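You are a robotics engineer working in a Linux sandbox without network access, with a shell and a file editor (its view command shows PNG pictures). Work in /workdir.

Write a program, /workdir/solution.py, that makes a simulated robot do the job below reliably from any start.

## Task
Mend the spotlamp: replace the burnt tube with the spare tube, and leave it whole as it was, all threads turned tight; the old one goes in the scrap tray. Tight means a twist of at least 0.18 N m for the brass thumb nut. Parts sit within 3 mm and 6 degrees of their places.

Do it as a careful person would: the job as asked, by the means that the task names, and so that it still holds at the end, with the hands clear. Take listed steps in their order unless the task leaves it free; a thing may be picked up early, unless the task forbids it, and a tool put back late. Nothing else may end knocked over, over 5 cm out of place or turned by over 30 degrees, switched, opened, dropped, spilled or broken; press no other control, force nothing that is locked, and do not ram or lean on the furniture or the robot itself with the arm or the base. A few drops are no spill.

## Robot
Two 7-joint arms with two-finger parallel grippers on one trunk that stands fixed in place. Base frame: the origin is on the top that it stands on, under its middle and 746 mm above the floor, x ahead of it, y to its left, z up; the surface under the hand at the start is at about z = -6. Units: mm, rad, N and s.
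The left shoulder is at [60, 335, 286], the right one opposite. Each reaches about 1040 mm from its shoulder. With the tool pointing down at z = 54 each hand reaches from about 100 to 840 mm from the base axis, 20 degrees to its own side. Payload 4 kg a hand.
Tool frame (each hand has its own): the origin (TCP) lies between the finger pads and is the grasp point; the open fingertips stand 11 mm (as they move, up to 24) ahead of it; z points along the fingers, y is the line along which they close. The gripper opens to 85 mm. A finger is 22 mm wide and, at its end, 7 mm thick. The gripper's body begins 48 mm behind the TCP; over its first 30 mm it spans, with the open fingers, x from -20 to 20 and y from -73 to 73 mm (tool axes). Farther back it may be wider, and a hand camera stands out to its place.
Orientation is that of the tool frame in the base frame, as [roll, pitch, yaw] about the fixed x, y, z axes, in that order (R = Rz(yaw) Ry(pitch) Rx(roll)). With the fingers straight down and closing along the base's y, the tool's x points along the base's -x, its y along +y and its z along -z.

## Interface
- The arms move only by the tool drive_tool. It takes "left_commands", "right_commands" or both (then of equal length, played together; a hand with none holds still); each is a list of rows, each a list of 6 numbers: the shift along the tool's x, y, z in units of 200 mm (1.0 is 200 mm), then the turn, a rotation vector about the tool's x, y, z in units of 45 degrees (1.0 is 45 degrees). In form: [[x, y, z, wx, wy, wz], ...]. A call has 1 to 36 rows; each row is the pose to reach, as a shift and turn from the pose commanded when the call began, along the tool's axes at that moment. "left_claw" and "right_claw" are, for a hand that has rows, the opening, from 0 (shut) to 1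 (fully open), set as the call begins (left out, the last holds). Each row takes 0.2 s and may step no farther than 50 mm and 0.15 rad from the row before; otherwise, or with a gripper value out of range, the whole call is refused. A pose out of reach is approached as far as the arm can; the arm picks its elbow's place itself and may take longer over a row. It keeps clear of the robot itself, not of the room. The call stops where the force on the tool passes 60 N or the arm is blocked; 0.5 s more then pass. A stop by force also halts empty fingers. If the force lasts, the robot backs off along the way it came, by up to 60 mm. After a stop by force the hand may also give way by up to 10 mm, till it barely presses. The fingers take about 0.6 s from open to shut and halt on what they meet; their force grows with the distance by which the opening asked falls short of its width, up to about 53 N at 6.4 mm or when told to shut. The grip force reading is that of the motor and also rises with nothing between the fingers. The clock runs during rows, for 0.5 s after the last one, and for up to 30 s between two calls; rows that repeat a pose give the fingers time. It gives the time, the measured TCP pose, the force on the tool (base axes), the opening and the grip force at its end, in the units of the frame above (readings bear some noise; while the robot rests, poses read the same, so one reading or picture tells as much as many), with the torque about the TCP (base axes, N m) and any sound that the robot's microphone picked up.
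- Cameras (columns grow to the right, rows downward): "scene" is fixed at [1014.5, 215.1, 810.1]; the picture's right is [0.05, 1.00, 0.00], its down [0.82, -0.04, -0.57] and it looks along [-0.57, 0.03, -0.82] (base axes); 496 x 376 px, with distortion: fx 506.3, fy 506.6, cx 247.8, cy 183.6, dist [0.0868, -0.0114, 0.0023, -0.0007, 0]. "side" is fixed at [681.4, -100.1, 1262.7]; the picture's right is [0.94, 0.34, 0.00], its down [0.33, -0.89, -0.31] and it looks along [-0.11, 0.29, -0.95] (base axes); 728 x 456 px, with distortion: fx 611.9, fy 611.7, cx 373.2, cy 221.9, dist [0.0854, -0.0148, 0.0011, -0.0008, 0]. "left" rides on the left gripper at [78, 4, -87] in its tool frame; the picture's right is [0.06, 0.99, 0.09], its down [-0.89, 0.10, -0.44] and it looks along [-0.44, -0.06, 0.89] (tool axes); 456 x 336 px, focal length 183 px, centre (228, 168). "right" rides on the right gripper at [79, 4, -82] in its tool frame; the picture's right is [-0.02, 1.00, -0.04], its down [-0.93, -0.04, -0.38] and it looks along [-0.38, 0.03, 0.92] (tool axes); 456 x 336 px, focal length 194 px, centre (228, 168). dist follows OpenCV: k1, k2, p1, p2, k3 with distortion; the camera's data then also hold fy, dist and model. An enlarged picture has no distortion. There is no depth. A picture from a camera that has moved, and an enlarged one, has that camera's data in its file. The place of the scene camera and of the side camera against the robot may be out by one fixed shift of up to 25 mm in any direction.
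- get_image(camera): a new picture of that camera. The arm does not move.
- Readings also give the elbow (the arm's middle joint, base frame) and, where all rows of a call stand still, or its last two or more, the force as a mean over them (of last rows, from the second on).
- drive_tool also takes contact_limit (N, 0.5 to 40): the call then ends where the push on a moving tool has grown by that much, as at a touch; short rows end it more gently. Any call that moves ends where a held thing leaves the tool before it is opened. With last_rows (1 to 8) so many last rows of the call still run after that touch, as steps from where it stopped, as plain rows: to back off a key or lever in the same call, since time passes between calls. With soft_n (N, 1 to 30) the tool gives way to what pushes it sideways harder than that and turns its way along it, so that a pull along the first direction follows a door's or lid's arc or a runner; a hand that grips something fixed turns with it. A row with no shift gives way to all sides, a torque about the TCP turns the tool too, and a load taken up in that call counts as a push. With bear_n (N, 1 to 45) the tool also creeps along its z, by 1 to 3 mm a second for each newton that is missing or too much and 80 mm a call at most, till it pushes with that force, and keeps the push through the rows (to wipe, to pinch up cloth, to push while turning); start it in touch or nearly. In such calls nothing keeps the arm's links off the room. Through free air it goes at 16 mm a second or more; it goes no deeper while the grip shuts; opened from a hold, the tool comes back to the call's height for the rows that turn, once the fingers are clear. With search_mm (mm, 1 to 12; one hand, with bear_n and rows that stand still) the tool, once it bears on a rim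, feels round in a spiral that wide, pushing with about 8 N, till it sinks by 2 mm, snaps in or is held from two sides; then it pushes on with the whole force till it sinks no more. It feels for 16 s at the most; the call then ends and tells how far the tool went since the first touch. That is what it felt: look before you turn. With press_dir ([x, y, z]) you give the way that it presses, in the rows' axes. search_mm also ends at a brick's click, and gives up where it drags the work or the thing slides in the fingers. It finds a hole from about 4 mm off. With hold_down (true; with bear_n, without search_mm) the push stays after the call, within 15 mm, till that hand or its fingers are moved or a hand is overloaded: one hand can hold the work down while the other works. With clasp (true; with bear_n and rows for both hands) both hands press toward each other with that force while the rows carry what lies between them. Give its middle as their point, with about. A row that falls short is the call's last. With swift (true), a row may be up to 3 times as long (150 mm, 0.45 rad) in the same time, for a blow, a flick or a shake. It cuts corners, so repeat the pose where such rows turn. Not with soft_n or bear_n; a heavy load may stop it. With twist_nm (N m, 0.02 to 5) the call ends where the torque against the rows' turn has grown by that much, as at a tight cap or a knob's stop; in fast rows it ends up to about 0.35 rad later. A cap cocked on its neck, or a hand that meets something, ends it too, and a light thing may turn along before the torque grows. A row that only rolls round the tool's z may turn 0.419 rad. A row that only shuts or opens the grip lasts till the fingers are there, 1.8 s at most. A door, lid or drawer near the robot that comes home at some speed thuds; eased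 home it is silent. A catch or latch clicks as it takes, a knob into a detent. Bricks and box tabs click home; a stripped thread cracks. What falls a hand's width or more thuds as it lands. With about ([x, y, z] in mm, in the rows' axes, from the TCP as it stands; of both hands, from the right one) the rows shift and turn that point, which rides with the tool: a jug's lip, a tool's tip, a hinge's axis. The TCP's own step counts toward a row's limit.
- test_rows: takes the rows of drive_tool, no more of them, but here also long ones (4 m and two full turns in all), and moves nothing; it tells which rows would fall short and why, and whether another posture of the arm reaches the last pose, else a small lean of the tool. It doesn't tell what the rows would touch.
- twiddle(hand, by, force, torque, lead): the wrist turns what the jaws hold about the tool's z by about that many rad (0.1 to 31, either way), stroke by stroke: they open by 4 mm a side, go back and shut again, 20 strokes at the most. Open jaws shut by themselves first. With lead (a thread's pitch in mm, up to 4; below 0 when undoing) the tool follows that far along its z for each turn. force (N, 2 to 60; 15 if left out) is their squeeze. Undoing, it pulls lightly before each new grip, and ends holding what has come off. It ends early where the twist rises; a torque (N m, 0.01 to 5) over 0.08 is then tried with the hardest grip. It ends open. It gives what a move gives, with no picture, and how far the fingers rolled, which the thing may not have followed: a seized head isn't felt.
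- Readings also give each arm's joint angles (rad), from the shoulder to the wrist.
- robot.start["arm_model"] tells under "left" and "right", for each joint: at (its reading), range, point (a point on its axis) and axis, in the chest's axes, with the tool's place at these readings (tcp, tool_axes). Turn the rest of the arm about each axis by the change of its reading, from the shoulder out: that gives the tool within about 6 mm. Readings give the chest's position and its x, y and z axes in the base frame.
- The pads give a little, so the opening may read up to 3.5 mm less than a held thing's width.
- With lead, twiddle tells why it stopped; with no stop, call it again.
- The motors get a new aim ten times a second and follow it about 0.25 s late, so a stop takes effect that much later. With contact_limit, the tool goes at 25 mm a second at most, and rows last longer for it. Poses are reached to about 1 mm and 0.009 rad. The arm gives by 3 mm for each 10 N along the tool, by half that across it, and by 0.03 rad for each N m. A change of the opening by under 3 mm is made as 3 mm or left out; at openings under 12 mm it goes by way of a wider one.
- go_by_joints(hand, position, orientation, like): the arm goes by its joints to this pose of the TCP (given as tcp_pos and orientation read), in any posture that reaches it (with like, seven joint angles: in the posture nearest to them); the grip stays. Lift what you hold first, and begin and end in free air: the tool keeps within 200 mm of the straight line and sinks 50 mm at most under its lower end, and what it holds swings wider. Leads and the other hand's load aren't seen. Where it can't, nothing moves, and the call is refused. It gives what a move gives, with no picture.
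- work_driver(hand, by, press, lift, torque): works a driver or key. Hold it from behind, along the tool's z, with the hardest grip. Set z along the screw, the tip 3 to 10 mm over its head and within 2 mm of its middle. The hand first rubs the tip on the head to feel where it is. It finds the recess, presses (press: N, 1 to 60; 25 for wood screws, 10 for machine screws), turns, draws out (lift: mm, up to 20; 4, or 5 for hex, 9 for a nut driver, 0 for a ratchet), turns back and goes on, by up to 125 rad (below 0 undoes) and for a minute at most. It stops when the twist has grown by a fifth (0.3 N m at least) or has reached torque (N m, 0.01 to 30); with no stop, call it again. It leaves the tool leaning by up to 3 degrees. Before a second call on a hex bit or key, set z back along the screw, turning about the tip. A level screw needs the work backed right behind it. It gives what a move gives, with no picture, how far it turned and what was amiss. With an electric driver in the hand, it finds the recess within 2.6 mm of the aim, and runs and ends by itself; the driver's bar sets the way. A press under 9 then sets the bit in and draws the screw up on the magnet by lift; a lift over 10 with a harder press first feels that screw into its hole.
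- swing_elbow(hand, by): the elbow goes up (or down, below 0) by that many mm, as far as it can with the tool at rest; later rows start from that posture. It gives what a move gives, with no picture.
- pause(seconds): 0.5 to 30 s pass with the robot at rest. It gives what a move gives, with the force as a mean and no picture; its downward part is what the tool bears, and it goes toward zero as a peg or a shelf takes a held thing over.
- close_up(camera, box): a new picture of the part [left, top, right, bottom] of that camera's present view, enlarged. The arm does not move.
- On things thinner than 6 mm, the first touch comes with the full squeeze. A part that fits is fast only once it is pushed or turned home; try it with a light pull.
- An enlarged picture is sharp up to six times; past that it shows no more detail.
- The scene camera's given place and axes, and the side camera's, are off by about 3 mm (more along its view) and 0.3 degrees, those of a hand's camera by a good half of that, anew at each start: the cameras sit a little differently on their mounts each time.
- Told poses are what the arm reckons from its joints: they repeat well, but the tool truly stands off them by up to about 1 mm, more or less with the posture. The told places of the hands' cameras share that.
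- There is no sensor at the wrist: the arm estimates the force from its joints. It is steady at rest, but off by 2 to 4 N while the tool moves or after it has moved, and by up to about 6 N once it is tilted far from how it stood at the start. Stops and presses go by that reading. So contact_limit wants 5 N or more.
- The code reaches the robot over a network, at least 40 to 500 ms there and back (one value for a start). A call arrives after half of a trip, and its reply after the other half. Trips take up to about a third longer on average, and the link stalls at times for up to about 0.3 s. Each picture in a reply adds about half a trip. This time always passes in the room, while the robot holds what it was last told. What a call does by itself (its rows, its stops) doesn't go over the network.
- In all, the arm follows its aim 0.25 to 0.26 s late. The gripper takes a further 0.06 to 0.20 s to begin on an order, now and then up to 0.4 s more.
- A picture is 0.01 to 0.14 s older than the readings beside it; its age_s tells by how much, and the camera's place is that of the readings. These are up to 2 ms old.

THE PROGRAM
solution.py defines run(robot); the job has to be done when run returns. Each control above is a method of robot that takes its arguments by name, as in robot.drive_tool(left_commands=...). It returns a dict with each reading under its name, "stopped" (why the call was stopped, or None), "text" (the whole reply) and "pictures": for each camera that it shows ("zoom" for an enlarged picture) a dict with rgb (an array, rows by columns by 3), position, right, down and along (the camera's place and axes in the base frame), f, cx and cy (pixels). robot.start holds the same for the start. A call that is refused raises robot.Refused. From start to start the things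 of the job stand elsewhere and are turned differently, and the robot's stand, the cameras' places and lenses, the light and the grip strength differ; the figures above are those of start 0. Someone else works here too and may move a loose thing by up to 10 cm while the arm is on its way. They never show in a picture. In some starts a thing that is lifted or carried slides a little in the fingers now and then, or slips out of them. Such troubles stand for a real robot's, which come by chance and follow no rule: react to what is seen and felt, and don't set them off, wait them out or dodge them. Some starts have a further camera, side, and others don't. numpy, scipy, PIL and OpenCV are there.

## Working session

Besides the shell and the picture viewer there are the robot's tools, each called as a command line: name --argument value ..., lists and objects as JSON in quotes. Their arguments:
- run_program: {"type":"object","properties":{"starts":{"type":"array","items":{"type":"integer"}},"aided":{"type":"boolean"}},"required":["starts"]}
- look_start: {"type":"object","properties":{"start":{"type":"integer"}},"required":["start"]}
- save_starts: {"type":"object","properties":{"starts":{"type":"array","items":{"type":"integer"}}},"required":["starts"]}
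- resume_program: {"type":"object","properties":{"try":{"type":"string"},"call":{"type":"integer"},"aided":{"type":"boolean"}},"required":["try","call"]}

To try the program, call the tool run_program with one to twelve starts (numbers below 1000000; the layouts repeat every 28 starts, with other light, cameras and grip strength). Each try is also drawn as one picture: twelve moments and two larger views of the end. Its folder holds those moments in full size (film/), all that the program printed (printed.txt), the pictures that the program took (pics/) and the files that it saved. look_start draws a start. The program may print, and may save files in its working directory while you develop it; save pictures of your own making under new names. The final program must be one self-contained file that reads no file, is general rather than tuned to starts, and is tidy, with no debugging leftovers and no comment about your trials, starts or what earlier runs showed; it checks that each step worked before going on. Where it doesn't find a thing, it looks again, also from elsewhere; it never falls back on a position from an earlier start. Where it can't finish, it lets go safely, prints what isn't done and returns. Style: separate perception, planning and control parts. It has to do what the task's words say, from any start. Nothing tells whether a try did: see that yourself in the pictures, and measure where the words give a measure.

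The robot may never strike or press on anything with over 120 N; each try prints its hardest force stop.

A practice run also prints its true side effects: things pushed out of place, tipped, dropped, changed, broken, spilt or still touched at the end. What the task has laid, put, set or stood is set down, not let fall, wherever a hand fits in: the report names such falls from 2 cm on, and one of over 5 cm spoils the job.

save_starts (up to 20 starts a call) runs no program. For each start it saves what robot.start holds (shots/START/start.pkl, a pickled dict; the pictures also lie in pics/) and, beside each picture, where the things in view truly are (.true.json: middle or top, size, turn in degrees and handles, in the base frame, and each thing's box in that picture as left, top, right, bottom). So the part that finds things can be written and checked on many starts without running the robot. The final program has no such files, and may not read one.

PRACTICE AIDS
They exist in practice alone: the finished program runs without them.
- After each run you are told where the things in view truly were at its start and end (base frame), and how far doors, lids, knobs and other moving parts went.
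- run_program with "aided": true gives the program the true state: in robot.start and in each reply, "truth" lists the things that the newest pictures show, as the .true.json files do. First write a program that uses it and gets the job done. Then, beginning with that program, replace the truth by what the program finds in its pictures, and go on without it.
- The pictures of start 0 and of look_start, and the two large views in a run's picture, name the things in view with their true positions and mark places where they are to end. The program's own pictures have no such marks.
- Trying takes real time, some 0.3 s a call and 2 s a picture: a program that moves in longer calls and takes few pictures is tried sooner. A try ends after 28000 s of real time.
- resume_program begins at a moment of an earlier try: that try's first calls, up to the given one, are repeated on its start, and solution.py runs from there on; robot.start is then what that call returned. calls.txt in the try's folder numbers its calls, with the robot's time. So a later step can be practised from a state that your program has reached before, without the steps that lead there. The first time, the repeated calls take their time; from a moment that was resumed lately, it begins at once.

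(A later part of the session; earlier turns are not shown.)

```bash
cd /workdir && cat src/f_plan.py src/g_hand.py
```

```text
# ======================================================================================
# Planning
# ======================================================================================

SHOULDERS = {"left": vec(60, 335, 286), "right": vec(60, -335, 286)}
WRIST_TO_TCP, LEAST_REACH, EASY_REACH, FULL_REACH = 309.5, 250., 712., 731.
HAND_BALLS = np.array([(0, 0, 0, 24), (0, 36, -45, 36), (0, -36, -45, 36), (82, 0, -102, 34),
                       (0, 0, -110, 48), (0, 0, -180, 48), (0, 0, -250, 48)], float)
OPEN_FINGER_BALLS = np.array([(0, 46, -4, 16), (0, -46, -4, 16)], float)
FINGER_WIDTH, FINGER_THICKNESS, TUBE_GAP = 22., 7., 4.
POSTS = [at_height(foot + 50 * towards(angle), z) for foot in (np.zeros(3), *SHOULDERS.values())
         for angle in np.linspace(-2, 2, 9) for z in range(0, 300, 25)]   # the trunk and the arms' feet


def stretch_to(side, tool):
    """How far the wrist is from the shoulder with the tool at this pose."""
    return norm(tool.p - WRIST_TO_TCP * tool.R[:, 2] - SHOULDERS[side])


def azimuth(side, point):
    return bearing(point - SHOULDERS[side])


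def wrist_angle(side, tool):
    """The tool's heading against the arm's: the wrist's stops lie near a half turn."""
    return wrap(heading_and_lean(tool.R)[0] - azimuth(side, tool.p))


def lean_into_reach(side, tool, about=None, reach=FULL_REACH):
    """Lean the tool about a point by as little as brings the wrist within the arm's range."""
    about = tool((0, 0, 24)) if about is None else about
    axis = np.cross(towards(azimuth(side, about)), UP) * np.sign(stretch_to(side, tool) - 500)
    for _ in range(70):
        if LEAST_REACH <= stretch_to(side, tool) <= reach:
            break
        tool = tool.turned(0.0125 * axis, about)
    return tool


def choose_side(lamp):
    """The arm that reaches both nuts best."""
    return min(SHOULDERS, key=lambda side: max(apart(lamp((x, 0, 0)), SHOULDERS[side]) for x in (-STUD_X, STUD_X)))


def stations(side, wrist, start, target):
    """Two poses as (x, y, z, heading, lean), the way round between them that avoids the wrist's stops."""
    first, last = (np.hstack([pose.p, *heading_and_lean(pose.R)]) for pose in (start, target))
    swing = azimuth(side, target.p) - azimuth(side, start.p)
    last[3] = first[3] + wrap(wrist + last[3] - first[3] - swing) - wrist + swing
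    return first, last


def path_through(side, stops, stride=45.):
    """Poses along straight lines from station to station, with a short rest at each."""
    path = []
    for a, b in zip(stops, stops[1:]):
        step = b - a
        count = int(max(norm(step[:3]) / stride, (abs(step[3]) + norm(step[4:])) / 0.135)) + 1
        path += [*np.linspace(a, b, count + 1)[1:], b] if step.any() else []
    return [lean_into_reach(side, Pose(s[:3], tool_axes(s[3], s[4:]))) for s in path + [stops[-1]]]


def overlap(places, place, half, other_half):
    """At which of the places (rows of x, y and yaw) a rectangle meets another one at `place`."""
    offset = (places[:, 0] - place[0]) + 1j * (places[:, 1] - place[1])
    cos, sin = np.abs(np.cos(places[:, 2] - place[2])), np.abs(np.sin(places[:, 2] - place[2]))
    meets = np.ones(len(places), bool)
    for yaw, own, other in ((places[:, 2], half, other_half), (place[2], other_half, half)):
        local = offset * np.exp(-1j * yaw)
        meets &= np.abs(local.real) < own[0] + other[0] * cos + other[1] * sin
        meets &= np.abs(local.imag) < own[1] + other[0] * sin + other[1] * cos
    return meets


def grip_on(kind, scale, heading, flank=1, along=0., pitch=0., roll=0.):
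    """The tool's pose in the part's frame. Pitch raises the camera's side, roll goes round the part.

    However the tool leans, the lowest corner of its fingers goes no deeper than the part's pinch.
    """
    tips = vec(*kind.pinch) * (1, flank, 1) * scale + along * EX
    sag = (FINGER_WIDTH / 2 * abs(np.sin(pitch))
           + (kind.width / 2 + TUBE_GAP + FINGER_THICKNESS) * abs(np.sin(roll)))
    tips[2] = (tips[2] + sag) / np.cos(pitch)
    upright = Pose(tips + UP * tip_ahead(kind.width * scale), tool_axes(heading))
    return upright.turned(upright.R[:, 1] * pitch, along * EX).turned(EX * roll, along * EX)


class Bench:
    """What stands on the table and where it is bare; from that, the ways, grips and places for one arm."""

    def __init__(self, side, pairs, lamp, scale):
        self.side, self.scale, self.grid = side, scale, Grid(lamp.p, 700, 4.)
        self.low = bare_table([pair[0] for pair in pairs], self.grid, lamp) | self.by_lamp(lamp, 25)
        self.headroom = self.depth(self.low)
        tall = tall_things(pairs, lamp.p[2])
        unknown = self.grid.points(lamp.p[2])[::3, ::3][~self.low[::3, ::3]]
        self.tall = KDTree(np.vstack([POSTS, whole_boards(tall[~self.by_lamp(lamp, 20, tall)], unknown)]))
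        self.leeway = self.tall.query(self.grid.points(lamp.p[2] + 80), distance_upper_bound=200)[0]
        self.snags = []   # poses of the tool on the way to which it has met something

    def by_lamp(self, lamp, margin, points=None):
        """Which points, or cells of the map, lie over the lamp or within a margin round it."""
        local = np.abs(lamp.inverse()(self.grid.points(0.) if points is None else points))
        return (local[..., :2] < np.multiply(HOUSING.half, self.scale) + margin).all(-1)

    def depth(self, cells):
        """How far each cell lies inside the cells given; below zero, outside."""
        return self.grid.cell * (ndimage.distance_transform_edt(cells) - ndimage.distance_transform_edt(~cells))

    def read(self, layer, points):
        index = np.clip(self.grid.index(points), 0, self.grid.count - 1)
        return layer[index[..., 1], index[..., 0]]

    def clearance(self, tool, balls=HAND_BALLS):
        """The gap between the hand and the nearest tall thing."""
        return min((self.tall.query(tool(balls[:, :3]))[0] - balls[:, 3]).min(), 100)

    def safe_height(self, tool, balls, lamp):
        """The least height of the TCP at which the balls pass over the lamp and low things."""
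        centres = tool(balls[:, :3])
        ground = np.where(self.by_lamp(lamp, 25 + balls[:, 3:], centres), 94 * self.scale + 14, 46)
        return (lamp.p[2] + ground + balls[:, 3] + tool.p[2] - centres[:, 2]).max()

    def route(self, wrist, start, target, balls, lamp, stride):
        """A way up, across and down on which the balls clear the lamp, low things and tall things."""
        first, last = stations(self.side, wrist, start, target)
        aside = np.r_[np.cross(unit(at_height(target.p - start.p, 0)), UP), np.zeros(4)]
        best = (np.inf, None)
        for detour, share in [(0, 0.5)] + list(product((0, -60, 60, -120, 120, -190, 190), (0.5, 0, 1))):
            middle = (first + last) / 2 + detour * aside
            middle[3] = first[3] + share * (last[3] - first[3])
            stops = np.array([first, last] if (detour, share) == (0, 0.5) else [first, middle, last])
            height = max(self.safe_height(pose, balls, lamp) for pose in path_through(self.side, stops))
            stops[stops[:, 2] < height - 3, 2] = height
            path = path_through(self.side, [first, *stops, last], stride)
            lack = sum(max(35 - self.clearance(pose, balls), 0) ** 3 for pose in path)
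            best = min(best, (lack / 400 + len(path), path), key=lambda pair: pair[0])
            if not lack:
                break
        return best[1]

    def places_for(self, kind, lamp):
        """Where a part could lie, best first, as rows of x, y, yaw and cost."""
        shoulder = at_height(SHOULDERS[self.side], 0)
        room = self.depth(self.low & ~self.by_lamp(lamp, 40 if kind.round else 25))
        centres = self.grid.points(lamp.p[2])[::2, ::2].reshape(-1, 3)
        past_trunk = norm(np.linspace(shoulder, centres, 12), axis=2).min(0)
        centres = centres[(centres[:, 0] > 130) & (past_trunk > 175) & (self.read(room, centres) > 30)]
        outline = np.array(list(product(np.linspace(-1, 1, 7), np.linspace(-1, 1, 4), [0.])))
        outline *= vec(*kind.half, 0) * self.scale
        pinches = vec(*kind.pinch) * [(1, 1, 0), (1, -1, 0)] * self.scale
        rows = []
        for twist in (0.,) if kind.round else np.radians(np.arange(-90, 91, 15)):
            turned = level((0, 0, 0), lamp.yaw + twist)
            gap = self.read(room, centres[:, None] + turned(outline)).min(1)
            spans = norm(centres[:, None] + turned(pinches) - shoulder, axis=2)
            cost = norm(centres - lamp.p, axis=1) + 40 * abs(twist) + 8 * np.maximum(35 - gap, 0)
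            cost += np.maximum(115 - self.read(self.headroom, centres), 0)
            cost += 1.5 * np.maximum(LEAST_REACH + 35 - spans.min(1), 0)
            for share in (0.25, 0.5, 0.75, 1.):
                passing = lamp.p + share * (centres - lamp.p)
                swept = passing[:, None] + level((0, 0, 0), lamp.yaw + share * twist)(outline)
                cost += 8 * share * np.maximum(70 - self.read(self.leeway, swept), 0).max(1)
                cost += 4 * share * np.maximum(160 - self.read(self.leeway, passing), 0)
            fit = (gap > 10) & (spans.max(1) > LEAST_REACH + 5) & (spans.max(1) < EASY_REACH - 30)
            rows.append(np.column_stack([centres[:, :2], np.full(len(cost), turned.yaw), cost])[fit])
        rows = np.concatenate(rows)
        return rows[np.argsort(rows[:, 3])]

    def clear_of(self, kind, places, others):
        """The places at which a part leaves room for the fingers beside the others, given as (kind, pose)."""
        for other, pose in others:
            halves = (np.multiply(k.half, self.scale) + (11 if k.half[1] > 20 else 20) for k in (kind, other))
            places = places[~overlap(places, (*pose.p[:2], pose.yaw), *halves)]
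        return places

    def lay_out(self, kinds, lamp, obstacles):
        """Places for parts that are clear of each other and of the obstacles."""
        options = [self.clear_of(kind, self.places_for(kind, lamp), obstacles) for kind in kinds]
        for fineness in (16, 40, 90):
            layouts = []
            for ranks in product(np.linspace(0, 0.999, fineness) ** 2, repeat=min(2, len(kinds) - 1)):
                taken, total = [], 0.
                for kind, places, rank in zip_longest(kinds, options, ranks, fillvalue=0):
                    places = self.clear_of(kind, places, taken)
                    if not len(places):
                        break
                    x, y, yaw, cost = places[int(rank * len(places))]
                    taken.append((kind, level((x, y, lamp.p[2] + kind.rest * self.scale), yaw)))
                    total += cost
                else:
                    layouts.append((total, [pose for _, pose in taken]))
            trace("layouts", fineness, len(layouts))  # DEV
            if layouts:
                return min(layouts, key=lambda pair: pair[0])[1]
        raise Trouble("there is no room on the table to lay the parts aside")

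    def awkwardness(self, tool):
        """A cost for holding the tool so: out of reach, near the wrist's stops or close to something."""
        wrist = abs(wrist_angle(self.side, tool))
        stretch = stretch_to(self.side, tool.shifted(20 * UP))
        unknown_ground = np.clip(15 - self.read(self.headroom, tool(HAND_BALLS[1:4, :3])), 0, 80).sum()
        return (40 * max(stretch - EASY_REACH, LEAST_REACH + 10 - stretch, 0) + 10 * wrist + 600 * max(wrist - 2.1, 0)
                + 0.2 * unknown_ground + 0.2 * max(45 - self.clearance(tool), 0) ** 2)

    def choose_grip(self, kind, source, goal, lamp):
        """The grip that suits both taking the part and putting it at its goal."""
        if kind.round:
            grips = [(grip_on(kind, self.scale, heading), 0.) for heading in np.radians(np.arange(0, 360, 30))]
        elif kind.tubular:
            rolls = (0.,) if self.by_lamp(lamp, 0, source.p) else np.linspace(-0.18, 0.18, 7)
            grips = [(grip_on(kind, self.scale, heading, 1, along, pitch, roll),
                      abs(along) + 250 * abs(pitch) + 600 * abs(roll))
                     for heading, along, pitch, roll in product((0., np.pi), (0., -10., 10.),
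                                                                np.arange(-0.32, 0.75, 0.08), rolls)]
        else:
            grips = [(grip_on(kind, self.scale, heading, flank), 0.) for heading in (0., np.pi) for flank in (1, -1)]
        best = (np.inf, None)
        for grip, price in sorted(grips, key=lambda pair: pair[1]):
            cost = price + self.strain(source * grip, lamp) if price < best[0] else np.inf
            if cost < best[0]:
                cost += self.choose_put(kind, grip.inverse(), goal, lamp)[1]
            best = min(best, (cost, grip), key=lambda pair: pair[0])
        return best[1]

    def choose_put(self, kind, held, goal, lamp):
        """The tool's pose that has the held part lie at its goal, and the cost of that pose."""
        if kind.round:
            options = [(level(goal.p, yaw), 0.) for yaw in np.radians(np.arange(0, 360, 30))]
        elif kind.tubular:
            upright = -np.arctan2(held.R[2, 1], -held.R[2, 2])
            rolls = (0.,) if self.by_lamp(lamp, 0, goal.p) else np.arange(-0.5, 0.55, 0.1)
            options = [(Pose(way.p, way.R @ turn(EX * (upright + roll))), 250 * abs(roll))
                       for way in (goal, goal.half_turned()) for roll in rolls]
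        else:
            options = [(goal, 0.)]
        tools = [(pose * held.inverse(), price) for pose, price in options]
        return min(((tool, price + self.strain(tool, lamp)) for tool, price in tools), key=lambda pair: pair[1])

    def strain(self, tool, lamp):
        """The awkwardness of a low pose: knuckles and camera may meet the lamp, or what they have met before."""
        again = sum(np.exp(-(norm(tool.p - snag.p) / 12) ** 2) * (tool.R[:, 1] @ snag.R[:, 1]) ** 4
                    for snag in self.snags)
        cost = self.awkwardness(tool) + 200 * again
        if self.by_lamp(lamp, 5, tool((0, 0, 20))):
            return cost
        outside = np.abs((lamp.inverse() * tool)(HAND_BALLS[1:4, :3])) - vec(*HOUSING.half, 90) * self.scale
        return cost + (np.maximum(HAND_BALLS[1:4, 3] + 3 - norm(np.maximum(outside, 0), axis=1), 0) ** 2).sum()


# ======================================================================================
# Control: one arm with its gripper and camera
# ======================================================================================

TOUCH = 6.5   # N: a push that counts as a touch
GIVE = 0.3    # mm per N along the tool
WIDE_OPEN = 85.
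STILL = Pose(np.zeros(3), np.eye(3))


class Hand:
    def __init__(self, robot, side):
        self.robot, self.side, self.reply = robot, side, robot.start
        self.sense = -1 if side == "left" else 1   # the way that its first and last joints count
        self.mount, self.light = np.zeros(6), None
        self.lens = robot.start["pictures"].get(side) or robot.get_image(camera=side)["pictures"][side]
        first = View(self.lens)
        self.camera = self.pose.inverse() * Pose(first.eye, first.axes)
        edge = self.pose.R.T @ first.ray((first.centre[0], 0))
        self.foresight = edge[0] / edge[2]   # how far the camera sees ahead of itself, as a share of the distance

    def reading(self, name):
        return self.reply[f"{self.side}_{name}"]

    @property
    def pose(self):
        return Pose(vec(*self.reading("tcp_pos")), Rotation.from_euler("xyz", self.reading("orientation")).as_matrix())

    @property
    def heading(self):
        return heading_and_lean(self.pose.R)[0]

    @property
    def opening(self):
        return self.reading("grip_width")

    @property
    def wrist(self):
        return self.sense * self.reading("joint angles")[6]

    @property
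    def shoulder(self):
        return self.sense * self.reading("joint angles")[0]

    @property
    def twist(self):
        """The torque that resists a clockwise turn of the upright tool."""
        return self.reading("wrist_torque")[2]

    @property
    def contorted(self):
        """Whether the shoulder faces away from the hand, where it soon meets its stop."""
        return abs(wrap(self.shoulder - azimuth(self.side, self.pose.p))) > 1.4

    def straighten(self):
        """Bring the arm into its plain posture, the elbow up, with the tool a little higher."""
        first, last = self.sense * azimuth(self.side, self.pose.p), self.sense * wrist_angle(self.side, self.pose)
        plain = vec(first, 0.3, 0, 1.3, 0, 1.5, last)
        self.reply = self.robot.go_by_joints(hand=self.side, position=(self.pose.p + 50 * UP).tolist(),
                                             orientation=self.reading("orientation"), like=plain.tolist())

    def drive(self, steps, opening=None, **options):
        """Play poses that are given from the present aim. Returns why it stopped, if it did."""
        rows = [[float(x) for x in (*step.p / 200, *turn_of(step.R) / (np.pi / 4))] for step in steps]
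        options[f"{self.side}_commands"] = rows
        if opening is not None:
            options[f"{self.side}_claw"] = float(np.clip(opening / WIDE_OPEN, 0, 1))
        self.reply = self.robot.drive_tool(**options)
        return self.reply["stopped"]

    def follow(self, path, opening=None):
        """Go along poses through free air."""
        for poses in (path, path[-1:]):
            self._play(poses, opening)
            if norm(self.reading("wrist_force")) > 2 * TOUCH:
                raise Trouble("the hand has met something")
            if norm(self.pose.p - path[-1].p) < 8:
                return
        raise Trouble("the arm does not reach that far")

    def _play(self, path, opening):
        poses = [self.pose]
        for pose in path:
            last = poses[-1]
            step = last.inverse() * pose
            count = int(max(norm(step.p) / 48, norm(turn_of(step.R)) / 0.145)) + 1
            poses += [last * step.part_way((k + 1) / count) for k in range(count)]
        while len(poses) > 1:
            steps = [poses[0].inverse() * pose for pose in poses[1:37]]
            steps = list(takewhile(lambda s: norm(turn_of(s.R)) < 3, steps))
            stopped = self.drive(steps, opening)
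            if stopped:
                raise Trouble(stopped)
            poses = poses[len(steps):]

    def travel(self, target, opening=None, stride=45.):
        self.follow(path_through(self.side, stations(self.side, self.wrist, self.pose, target), stride), opening)

    def trim(self, target, points, tolerance, tries=10):
        """Nudge the tool till these points of it stand over their places at the target pose."""
        target = lean_into_reach(self.side, target)
        for attempt in range(tries):
            error = target(points) - self.pose(points)
            if norm(error[:, :2], axis=1).max() < tolerance * (1 + attempt / tries) and abs(error[:, 2].mean()) < 1:
                return
            stopped = self.drive([(self.pose.inverse() * target).part_way(0.7)] * 2)
            if stopped:
                raise Trouble(stopped)

    def slide(self, direction, legs, limit=TOUCH):
        """Go straight by (distance, stride) legs, or till the tool meets something: then tell why."""
        marks, gone, start = [], 0., self.pose
        for distance, stride in legs:
            if distance > 0:
                marks += list(gone + np.linspace(0, distance, int(distance / stride) + 2)[1:])
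                gone += distance
        poses = [start] + [lean_into_reach(self.side, start.shifted(mark * direction), reach=FULL_REACH + 2)
                           for mark in marks]
        for first in range(0, len(marks), 36):
            steps = [poses[first].inverse() * pose for pose in poses[first + 1:first + 37]]
            stopped = self.drive(steps, contact_limit=limit)
            if stopped:
                return stopped
        return None

    def set_fingers(self, opening):
        self.drive([STILL] * 3, opening)

    def ease(self):
        """Open the fingers a little, and take back the push with which the upright tool bears down."""
        self.drive([Pose(-GIVE * max(self.reading("wrist_force")[2], 0) * UP, np.eye(3))] * 3, self.opening + 10)

    def roll(self, by, stride=0.14):
        """Turn about the tool's z by less than a half turn, following a nut's thread."""
        angles = np.linspace(0, by, int(abs(by) / stride) + 2)[1:]
        self.drive([Pose(UP * PITCH * angle / (2 * np.pi), turn(UP * angle)) for angle in angles])

    def twiddle(self, by, torque):
        """Turn a nut by finger strokes; returns why that ended early, if it did, and how far they turned."""
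        self.reply = self.robot.twiddle(hand=self.side, by=by, force=50., torque=torque,
                                        lead=float(np.copysign(PITCH, by)))
        return self.reply["stopped"] or "", self.reply.get("fingers rolled", 0.)

    def look(self, points=None, margin=10.):
        """A picture from the hand's camera, enlarged onto the points if there are any."""
        if points is None:
            picture = self.robot.get_image(camera=self.side)["pictures"][self.side]
        else:
            camera = self.pose * self.camera
            whole = View(dict(self.lens, position=camera.p, right=camera.R[:, 0], down=camera.R[:, 1],
                              along=camera.R[:, 2]), self.mount)
            picture = self._enlarge(whole.box_round(points, margin))
        return View(picture, self.mount, self.pose, self.opening, self.light)

    def look_wide(self):
        """All that the camera sees, twice as fine as a plain picture: put together from its quarters."""
        rows, columns = (size // 2 for size in np.shape(self.lens["rgb"])[:2])
        tiles = [[self._enlarge([x, y, x + columns, y + rows]) for x in (0, columns)] for y in (0, rows)]
        rgb = np.vstack([np.hstack([tile["rgb"] for tile in row]) for row in tiles])
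        return View(dict(tiles[0][0], rgb=rgb), self.mount, self.pose, self.opening, self.light)

    def look_in_depth(self):
        """Two plain pictures from places a little apart."""
        first = self.look()
        self.travel(self.pose.shifted(-35 * towards(azimuth(self.side, self.pose.p))))
        return first, self.look()

    def _enlarge(self, box):
        return self.robot.close_up(camera=self.side, box=box)["pictures"]["zoom"]

    def viewpoint(self, point, distance, heading, lean=(0., 0., 0.), slant=0.25):
        """The tool's pose that has the point this far under the camera, and `slant` of that behind it."""
        R = tool_axes(heading, lean)
        tool = Pose(point - R @ (self.camera.p + vec(-slant, 0, 1) * distance), R)
        return lean_into_reach(self.side, tool, point, EASY_REACH)
```

```bash
cd /workdir && sed -n 1,440p src/h_job.py
```

```text
# ======================================================================================
# Control: getting to know the place
# ======================================================================================

HIGH = 370.   # a height of the TCP from which the hand clears all that stands on the table


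def rise(hand):
    hand.travel(Pose(at_height(hand.pose.p, max(HIGH, hand.pose.p[2])), hand.pose.R))
    if hand.contorted:
        hand.straighten()


def park(hand):
    """Take an arm out of the other one's way."""
    rest = SHOULDERS[hand.side] * (1, 1.5, 1) + (230, 0, 130)
    rise(hand)
    hand.travel(Pose(rest, tool_axes(azimuth(hand.side, rest) + 2 * np.sign(hand.wrist))))


def lamp_guesses(robot, hands, pictures):
    """Where the lamp may be: by the pictures at hand, then with the arms aside, then from the hands."""
    def guesses(views):
        return [pose for pose in guess_lamps(views) if pose.p[0] > 200 and norm(pose.p) < 900][:2]

    yield from guesses([View(picture) for picture in pictures.values()])
    for hand in hands.values():
        park(hand)
    fixed = [camera for camera in robot.start["pictures"] if camera not in hands]
    yield from guesses([View(robot.get_image(camera=camera)["pictures"][camera]) for camera in fixed])
    for hand, share in product(hands.values(), (1., 0.2)):
        point = vec(520, share * SHOULDERS[hand.side][1], 0)
        take_over(hands, hand.side).travel(hand.viewpoint(point, 460, azimuth(hand.side, point)))
        yield from guesses([hand.look_wide()])


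def take_over(hands, side):
    """Get one hand ready high over the table, with the other one parked."""
    for hand in hands.values():
        if hand.side != side:
            park(hand)
    rise(hands[side])
    return hands[side]


def sight_lamp(robot, hands, pictures):
    """Find the lamp; returns the hand that is to do the job, a first fit and the view that gave it."""
    for guess in lamp_guesses(robot, hands, pictures):
        hand = take_over(hands, choose_side(guess))
        top = guess((0, 0, NUT_SEAT))
        hand.travel(hand.viewpoint(top, 360, azimuth(hand.side, top) + np.copysign(2.2, hand.wrist)), WIDE_OPEN)
        view = hand.look(top, 150)
        fit = fit_shut_lamp(guess, view)
        trace("sight", guess.p, fit.pose.p, fit.scale, fit.support)  # DEV
        if fit.support > 0.55:
            return hand, fit, view
    raise Trouble("the lamp is not to be found")


def look_round(hand, top):
    """Pairs of pictures all round the lamp, and of the table between the lamp and the robot."""
    way, near, pairs = np.sign(hand.wrist), at_height(0.55 * top, top[2]), [hand.look_in_depth()]
    for point, angle in ((near, 0.8), (top + 110 * towards(azimuth(hand.side, top)), 0.), (near, -0.8), (top, -2.2)):
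        hand.travel(hand.viewpoint(point, 370, azimuth(hand.side, point) + way * angle))
        pairs.append(hand.look_in_depth())
    return pairs


def feel_height(hand, point):
    """The height at which the shut fingers touch a top that is expected at this point."""
    tips = tip_ahead(0) * UP
    hand.travel(Pose(point + tips + 15 * UP, tool_axes(hand.heading)), 0, stride=12)
    height = hand.pose(tips)[2]
    while hand.slide(-UP, [(height - point[2] + 12, 2)]):
        before, height = height, hand.pose(tips)[2]
        if before - height < 0.6:
            hand.travel(hand.pose.shifted(30 * UP))
            return height
    raise Trouble("the fingers do not feel the lamp where the pictures show it")


def calibrate(hand, bench, fit, view):
    """Look at the lamp from four sides and touch it; returns its pose and size and the error of the hand's camera."""
    top, way = fit.pose((0, 0, NUT_SEAT * fit.scale)), np.sign(hand.wrist)
    out = azimuth(hand.side, top)
    sides = [[view], [hand.look(top, 120)]]
    rise(hand)
    for angle, lean in ((2.3, way * towards(out)), (0.78, towards(out - np.pi / 2)),
                        (-0.78, -way * towards(out)), (-2.3, np.zeros(3))):
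        poses = [hand.viewpoint(top, 175, out + way * angle, size * lean) for size in (0.3, 0., -0.3)]
        hand.travel(max(poses, key=lambda pose: min(bench.clearance(pose), 30)))
        sides.append([hand.look(fit.pose((GRILLE.corners(*span) + GRILLE.seat * UP) * fit.scale), 8)
                      for span in ((-1, -0.3), (0.3, 1))])
    for reach in (7, 3):
        fit = fit_shape(SHUT_LAMP, fit.pose, fit.scale, sum(sides, []), (15, 15, 15, FIXED, FIXED, 0.2), reach,
                        stretch=0.05)
    grille = fit.pose.shifted(GRILLE.seat * fit.scale * UP)
    poses = [recognise(GRILLE, grille, fit.scale, views, (5, 5, 5, 0.02, 0.02, 0.02)) for views in sides]
    sightings = [(views[0], pose) for views, pose in zip(sides, poses) if pose is not None]
    if len(sightings) < 4:
        raise Trouble("the pictures of the lamp do not agree")
    felt = feel_height(hand, grille((0, 0, HANDLE_TOP * fit.scale)))
    _l, _s, _m = reconcile(sightings, fit.scale, felt); trace("lamp", SHUT_LAMP, fit.pose, Fit(_l, _s, fit.support), 1, sum(sides, [])); trace(_s, _m * (1, 1, 1, 1e3, 1e3, 1e3), "felt", felt, "seen", grille.p[2] + HANDLE_TOP * fit.scale, len(sightings))  # DEV
    return reconcile(sightings, fit.scale, felt)


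# ======================================================================================
# Control: finding, taking and putting parts
# ======================================================================================

@dataclass(eq=False)
class Part:
    name: str
    kind: Kind
    fitted: bool = False      # whether it sits in the lamp
    seat: tuple = (0., 0.)    # where it belongs there
    raised: float = 0.        # how far a nut stands over that on its thread
    pose: Pose = None         # where it was last seen or left
    aside: Pose = None        # its place on the table while the lamp is open


class Fitter:
    """The working hand's skills. Each checks its outcome and raises Trouble where that is amiss."""

    def __init__(self, hand, bench, lamp, parts):
        self.hand, self.bench, self.lamp, self.scale, self.parts = hand, bench, lamp, bench.scale, parts
        self.table = lamp.p[2]
        self.busy = None   # the part that is being handled, till it lies where it should
        self.held = None   # its pose in the tool's frame, while the fingers have it

    def seat_of(self, part, z=None):
        z = part.kind.seat + part.raised if z is None else z
        return Pose(self.lamp(vec(*part.seat, z) * self.scale), self.lamp.R)

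    def set_lamp(self, pose):
        """Take the lamp to stand level on the table under this pose."""
        self.lamp = level(at_height(pose.p, self.table), pose.yaw)

    def may_lie(self, part, point):
        """Whether a part can be at a point: a loose one is neither in the lamp's solid base nor where its twin is."""
        twins = [other.pose for other in self.parts if other is not part and other.kind is part.kind and other.pose]
        in_base = point[2] < self.table + 20 and self.bench.by_lamp(self.lamp, 5, point)
        return part.fitted or not in_base and all(apart(point, twin.p) > 15 for twin in twins)

    def holds(self, kind):
        return abs(self.hand.opening - kind.width * self.scale) < 2.4 and self.hand.reading("grasp_force") > 5

    def balls(self):
        """Balls in the tool's frame that cover the hand and what it holds."""
        if self.held is None:
            return np.vstack([HAND_BALLS, OPEN_FINGER_BALLS])
        kind = self.busy.kind
        rim = np.vstack([kind.corners(-share, share) for share in (1, 0.33)]) * (1, 1, 0) * self.scale
        return np.vstack([HAND_BALLS, np.c_[self.held(rim), np.full(len(rim), kind.rest)]])

    def fly(self, target, opening=None):
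        """Go to a pose over and round what stands on the table."""
        hand, stride = self.hand, 45 if self.held is None else 30
        if hand.contorted and (self.held is None or abs(hand.shoulder) > 2.9):
            rise(hand)
        path = self.bench.route(hand.wrist, hand.pose, target, self.balls(), self.lamp, stride)
        gap = min(self.bench.clearance(pose, self.balls()) for pose in path); gap < 20 and trace("GAP", gap)  # DEV
        hand.follow(path, opening)

    # ---- looking

    def go_over(self, point, distance, headings=(), slant=0.25):
        """Put the camera over a point, at one of the headings if any are given. False if there is no room."""
        hand, bench, balls = self.hand, self.bench, self.balls()

        def cost(pose):
            too_low = max(bench.safe_height(pose, balls, self.lamp) - 12 - pose.p[2], 0)
            return bench.awkwardness(pose) + norm(pose.p - point) + 300 * norm(pose.R[:2, 2]) + 30 * too_low

        headings = headings or azimuth(hand.side, point) + np.arange(-2, 2.1, 0.5)
        tool = min((hand.viewpoint(point, distance + extra, heading, slant=slant)
                    for heading, extra in product(headings, (0, 25, 50, 80, 120))), key=cost)
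        if bench.clearance(tool) < 0:
            return False
        self.fly(tool, WIDE_OPEN if self.held is None else None)
        return True

    def pictures_of(self, kind, pose):
        spans = [(-1, 1)] if kind.round or kind is TRAY else [(-1, -0.2), (0.2, 1)]
        views = [self.hand.look(pose(kind.corners(*span) * self.scale)) for span in spans]
        if self.held is not None:
            load = self.busy.kind
            size = vec(*load.half, load.rest) * self.scale + 1.5
            for view in views:
                view.covers.append((self.hand.pose * self.held, [(-size, size + load.top * self.scale * UP)]))
        return views

    def guesses(self, part):
        """Where a part may be: where it was, then wherever pictures from farther and farther off show one."""
        kind, hand = part.kind, self.hand
        out = azimuth(hand.side, self.lamp.p)
        feet = [self.table + (kind.seat if part.fitted else kind.rest) * self.scale]
        outlooks = [(self.lamp.p + 210 * towards(out + angle), 430, both_ways(out + angle), 380)
                    for angle in (0, 1, -1)]
        outlooks.append((0.55 * self.lamp.p, 430, (), 380))
        outlooks += [(self.lamp.p + 230 * towards(out + angle), 310, (), 250) for angle in (-1.5, -0.5, 0.5, 1.5)]
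        if part.pose is not None:
            yield part.pose.unrolled()
            outlooks = [(part.pose.p, 270, (), 150), (part.pose.p, 400, both_ways(out + 1.5), 300)] + outlooks
            if part is self.busy and self.bench.by_lamp(self.lamp, 100, part.pose.p):
                feet += [self.table + z * self.scale for z in (kind.seat, kind.seat + 14)]
        for centre, distance, headings, radius in outlooks:
            if self.go_over(centre, distance, headings):
                view = hand.look_wide()
                for foot in feet:
                    places = guess_places(kind, self.scale, view, foot, centre, radius)
                    yield from [pose for pose in places if self.may_lie(part, pose.p)][:2]

    def locate(self, part, headings=()):
        """Measure where a part lies now; returns the pictures that show it."""
        kind = part.kind
        slant = max((kind.half[0] * self.scale + 10) / 175 - self.hand.foresight, 0.25)
        for guess, aside in zip(self.guesses(part), cycle((0., 0.3, 0.15))):   # from changing angles, against glare
            outlook = (150, headings, aside) if kind.round else (175, headings or both_ways(guess.yaw), slant + aside)
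            if self.go_over(guess((0, 0, kind.top * self.scale)), *outlook):
                views = self.pictures_of(kind, guess)
                pose = recognise(kind, guess, self.scale, views)
                if pose is not None and self.may_lie(part, pose.p):
                    part.pose = pose.facing((part.pose or pose).R[:, 0])
                    return views
        raise Trouble(f"the {part.name} is not to be found")

    def locate_lamp(self, topmost, by_studs, headings):
        """Measure the lamp by its topmost part and, where they are bare, more closely by its studs."""
        topmost.pose = self.seat_of(topmost)
        views = self.locate(topmost, headings)
        self.set_lamp(topmost.pose)
        if by_studs:
            self.lamp = self.measure_studs((-STUD_X, STUD_X)) or self.lamp
        for part in self.parts:
            if part.fitted and part is not topmost:
                part.pose = self.seat_of(part)
        return views

    def measure_studs(self, ends):
        """The lamp's pose by the tops of one stud or both, if they show where they should."""
        views = [self.hand.look(self.lamp(vec(x, 0, STUD_TOP) * self.scale)) for x in ends]
        play = (3, 3, 0.1, FIXED, FIXED, 0.03 if len(ends) > 1 else FIXED)
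        fit = max((fit_shape(STUDS, self.lamp.shifted(offset), self.scale, views, play, 1.)
                   for offset in product((0, -1.2, 1.2), (0, -1.2, 1.2), (0,))), key=lambda f: f.snugness)
        trace("studs", STUDS, self.lamp, fit, fit.snugness, views)  # DEV
        return fit.pose if fit.snugness > 0.35 else None

    def check_hold(self):
        """See how the part lies in the fingers now."""
        hand, kind = self.hand, self.busy.kind
        if not self.holds(kind):
            raise Trouble(f"the {self.busy.name} has left the fingers")
        guess, tips = hand.pose * self.held, hand.pose((0, 0, 18))
        facing, pivot = guess.facing(hand.pose.R[:, 0]), guess.inverse()(tips)
        views = [hand.look(facing(kind.corners(*span) * self.scale), 14)
                 for span in ([(-1, 1)] if kind.round else [(-1, 0.2), (0.5, 1)])]
        pose = recognise(kind, guess, self.scale, views, kind.slack, pivot, tries=250)
        if pose is None:
            raise Trouble(f"the {self.busy.name} does not show in the fingers as it should")
        trace("held", (hand.pose.inverse() * pose).p - self.held.p, np.degrees(turn_of(hand.pose.R.T @ pose.R @ self.held.R.T)))  # DEV
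        self.held = hand.pose.inverse() * pose

    # ---- taking and putting

    def reach_for(self, part, tool):
        """Bring the open fingers round a part, with a last look that it still lies there."""
        hand, kind = self.hand, part.kind
        gap = (3 if part.fitted else TUBE_GAP) if kind.tubular else 7
        way = tool.R[:, 2]
        self.fly(tool.shifted(-32 * way), kind.width * self.scale + 2 * gap)
        hand.trim(tool.shifted(-32 * way), [(0, 0, 20)], 0.7, 4)
        views = self.pictures_of(kind, part.pose)
        seen = recognise(kind, part.pose, self.scale, views, (4, 4, 0.3) + (FIXED,) * 3, least=0.5)
        if seen is None or apart(seen.p, part.pose.p) > 3:
            raise Trouble(f"the {part.name} is no longer where it was")
        if self.press_on(tool, way, 0.) > 3.5:
            self.bench.snags.append(tool)
            raise Trouble(f"the fingers met something on their way to the {part.name}")
        hand.trim(tool.shifted(way * min((hand.pose.p - tool.p) @ way, 0)), [(0, 0, 20)], 0.5, 6)

    def press_on(self, tool, way, beyond, stride=4.):
        """Go toward a pose, and a little beyond it, till the tool bears. Returns how far short it ends."""
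        hand, short = self.hand, (tool.p - self.hand.pose.p) @ way
        for _ in range(4):
            slow = min(short + beyond, 2 * beyond)
            hand.slide(way, [(short + beyond - slow, stride), (slow, 1.)])
            before, short = short, (tool.p - hand.pose.p) @ way
            if self.held is not None and not self.holds(self.busy.kind):
                raise Trouble(f"the {self.busy.name} has left the fingers")
            if short < 2 or before - short < 1.5:
                break
            stride = 1.5
        trace("short", short, (hand.pose.p - tool.p)[:2])  # DEV
        return short

    def drag(self, target):
        """Slide the lamp over the table by the part that lies between the open fingers."""
        hand, opening = self.hand, self.hand.opening
        step, in_hand = hand.pose.inverse() * target, hand.pose.inverse() * self.lamp
        hand.set_fingers(0)
        hand.drive([step.part_way(share) for share in np.linspace(0, 1, 24)], contact_limit=25)
        self.set_lamp(hand.pose * in_hand)
        hand.set_fingers(opening)
        self.back_off()

    def rub_down(self):
        """Rub the held plate round under a light push, since a hole that is off centre catches on its stud."""
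        hand, in_hand = self.hand, self.hand.pose.inverse() * self.lamp
        hand.drive([level(1.5 * towards(angle), 0.) for angle in np.arange(0, 4 * np.pi, 0.6)] + [STILL] * 2, bear_n=6)
        self.set_lamp(hand.pose * in_hand)

    def grip_for(self, part, goal):
        return self.bench.choose_grip(part.kind, part.pose, goal, self.lamp)

    def take(self, part, grip):
        """Pick a part up and lift it clear of the studs."""
        hand, kind = self.hand, part.kind
        self.reach_for(part, part.pose * grip)
        hand.set_fingers(kind.width * self.scale - 4 if kind.tubular else 0)
        if not self.holds(kind):
            raise Trouble(f"the fingers missed the {part.name}")
        self.lift(part, hand.pose.inverse() * part.pose)

    def lift(self, part, held):
        """Raise a part till it is free; if it hangs askew and binds, set it level again."""
        self.busy, self.held, part.fitted = part, held, False
        hand, start = self.hand, self.hand.pose * held
        on_studs = self.bench.by_lamp(self.lamp, 0, start.p) and not part.kind.tubular
        free = max(self.table + STUD_TOP * self.scale + 6, start.p[2] + 8) if on_studs else start.p[2] + 22
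        for _ in range(4):
            stopped = hand.slide(UP, [(free - (hand.pose * self.held).p[2], 5)], 10)
            if self.holds(part.kind) and not stopped:
                return
            self.check_hold()
            hanging = hand.pose * self.held
            if on_studs and hanging.tilt > 0.05:
                hand.travel(level(at_height(start.p, hanging.p[2]), start.yaw) * self.held.inverse(), stride=2)
        self.put_down_here()
        raise Trouble(f"the {part.name} sticks")

    def put_down_here(self):
        if not self.hand.slide(-UP, [(self.hand.pose.p[2] - self.table, 3)], 10):
            raise Trouble(f"the {self.busy.name} cannot be set down here")
        self.let_go()

    def bring_over(self, goal, height):
        """Carry the held part over its goal and see how it is held; returns the tool's pose at the goal."""
        kind = self.busy.kind
        self.fly(self.bench.choose_put(kind, self.held, goal, self.lamp)[0].shifted(height * UP))
        self.check_hold()
        return self.bench.choose_put(kind, self.held, goal, self.lamp)[0]

    def set_down(self, place):
        """Lower the held part onto a place and let go of it, unless something is in the way there."""
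        tool = self.bring_over(place, 46)
        self.hand.travel(tool.shifted(36 * UP), stride=8)
        sag = 12 * abs(tool.R[2, 1])   # a tool that leans sideways lands on its lower finger, which sinks as it opens
        if self.press_on(tool, -UP, 7., 5.) > 7 + sag:
            self.hand.travel(tool.shifted(46 * UP), stride=8)
            return False
        if sag > 1.5:
            self.hand.travel(self.hand.pose.shifted(sag * UP))
        self.let_go()
        return True

    def let_go(self, gap=6.):
        hand, part = self.hand, self.busy
        part.pose, self.held = hand.pose * self.held, None
        hand.set_fingers(part.kind.width * self.scale + 2 * gap)
        self.back_off()

    def back_off(self):
        self.hand.travel(self.hand.pose * Pose(-30 * UP, np.eye(3)), stride=10)

    def lay_aside(self):
        """Lay the held part at its place on the table, or at another if that one is taken."""
        part = self.busy
        others = [(other.kind, pose) for other in self.parts if other is not part
                  for pose in [other.aside if other.fitted else other.pose] if pose is not None]
        if part.aside is not None and self.bench.by_lamp(self.lamp, 20, part.aside(part.kind.corners())).any():
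            part.aside = None
        for _ in range(3):
            part.aside = part.aside or self.bench.lay_out([part.kind], self.lamp, others)[0]
            if self.set_down(part.aside):
                self.busy = None
                return
            others.append((NUT, part.aside))
            part.aside = None
        raise Trouble(f"there is no free place for the {part.name}")

    def recover(self):
        """After a mishap, get the hand empty and the part in hand, or astray on the lamp, onto the table."""
        hand, part = self.hand, self.busy
        if self.held is not None and self.holds(part.kind):
            self.lift(part, self.held)
            return self.lay_aside()
        if self.held is not None:
            lost, self.held = hand.pose * self.held, None
            ground = part.kind.seat if self.bench.by_lamp(self.lamp, 0, lost.p) else part.kind.rest
            part.pose = level(at_height(lost.p, self.table + ground * self.scale), lost.yaw)
        hand.set_fingers(hand.opening + 8)
        self.back_off()
        if part is not None:
            self.locate(part)
            if part.kind is NUT and norm(part.pose.p - self.seat_of(part).p) < 12:
                part.fitted, part.raised = True, THREAD
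            elif part.pose.p[2] > self.table + 25:
                self.take(part, self.grip_for(part, part.aside or self.seat_of(part)))
                self.lay_aside()
        self.busy = None


# ======================================================================================
# Control: the job
# ======================================================================================

TRIES = 5
SEATED_TWIST = 0.13      # N m: far more than a free nut takes
TIGHT_TWISTS = (0.32, 0.26, 0.21)
MOST_TWIST = 0.7
HARD_TURN = 0.36         # rad: from seated to well beyond tight
NUT_PILOT = 6.           # how far a nut drops onto its stud before the threads meet
THREAD = STUD_TOP - NUT_PILOT - NUT_SEAT


class Job:
    def __init__(self, robot):
        self.robot, self.fitter = robot, None
        self.mishaps = Trouble, robot.Refused, ValueError, IndexError   # the last two: nothing to fit in a picture
        self.home = self.place = None   # where the lamp stood at first, and where it is kept during the work
        self.hands = {side: Hand(robot, side) for side in SHOULDERS}
        self.pictures = robot.start["pictures"]
        self.running_twist = 0.045   # N m: where a spinning nut is stopped; too little to turn the lamp along
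        self.bearing = 0             # N: the push on a nut that the lamp has needed to stay put in a hard turn
        self.nuts = [Part("far thumb nut", NUT, True, (STUD_X, 0)), Part("near thumb nut", NUT, True, (-STUD_X, 0))]
        self.grille, self.screen = Part("safety grille", GRILLE, True), Part("filter screen", SCREEN, True)
        self.retainer = Part("tube retainer", RETAINER, True)
        self.plates = [self.grille, self.screen, self.retainer]
        self.housing, self.tray = Part("lamp housing", HOUSING, True), Part("scrap tray", TRAY)
```

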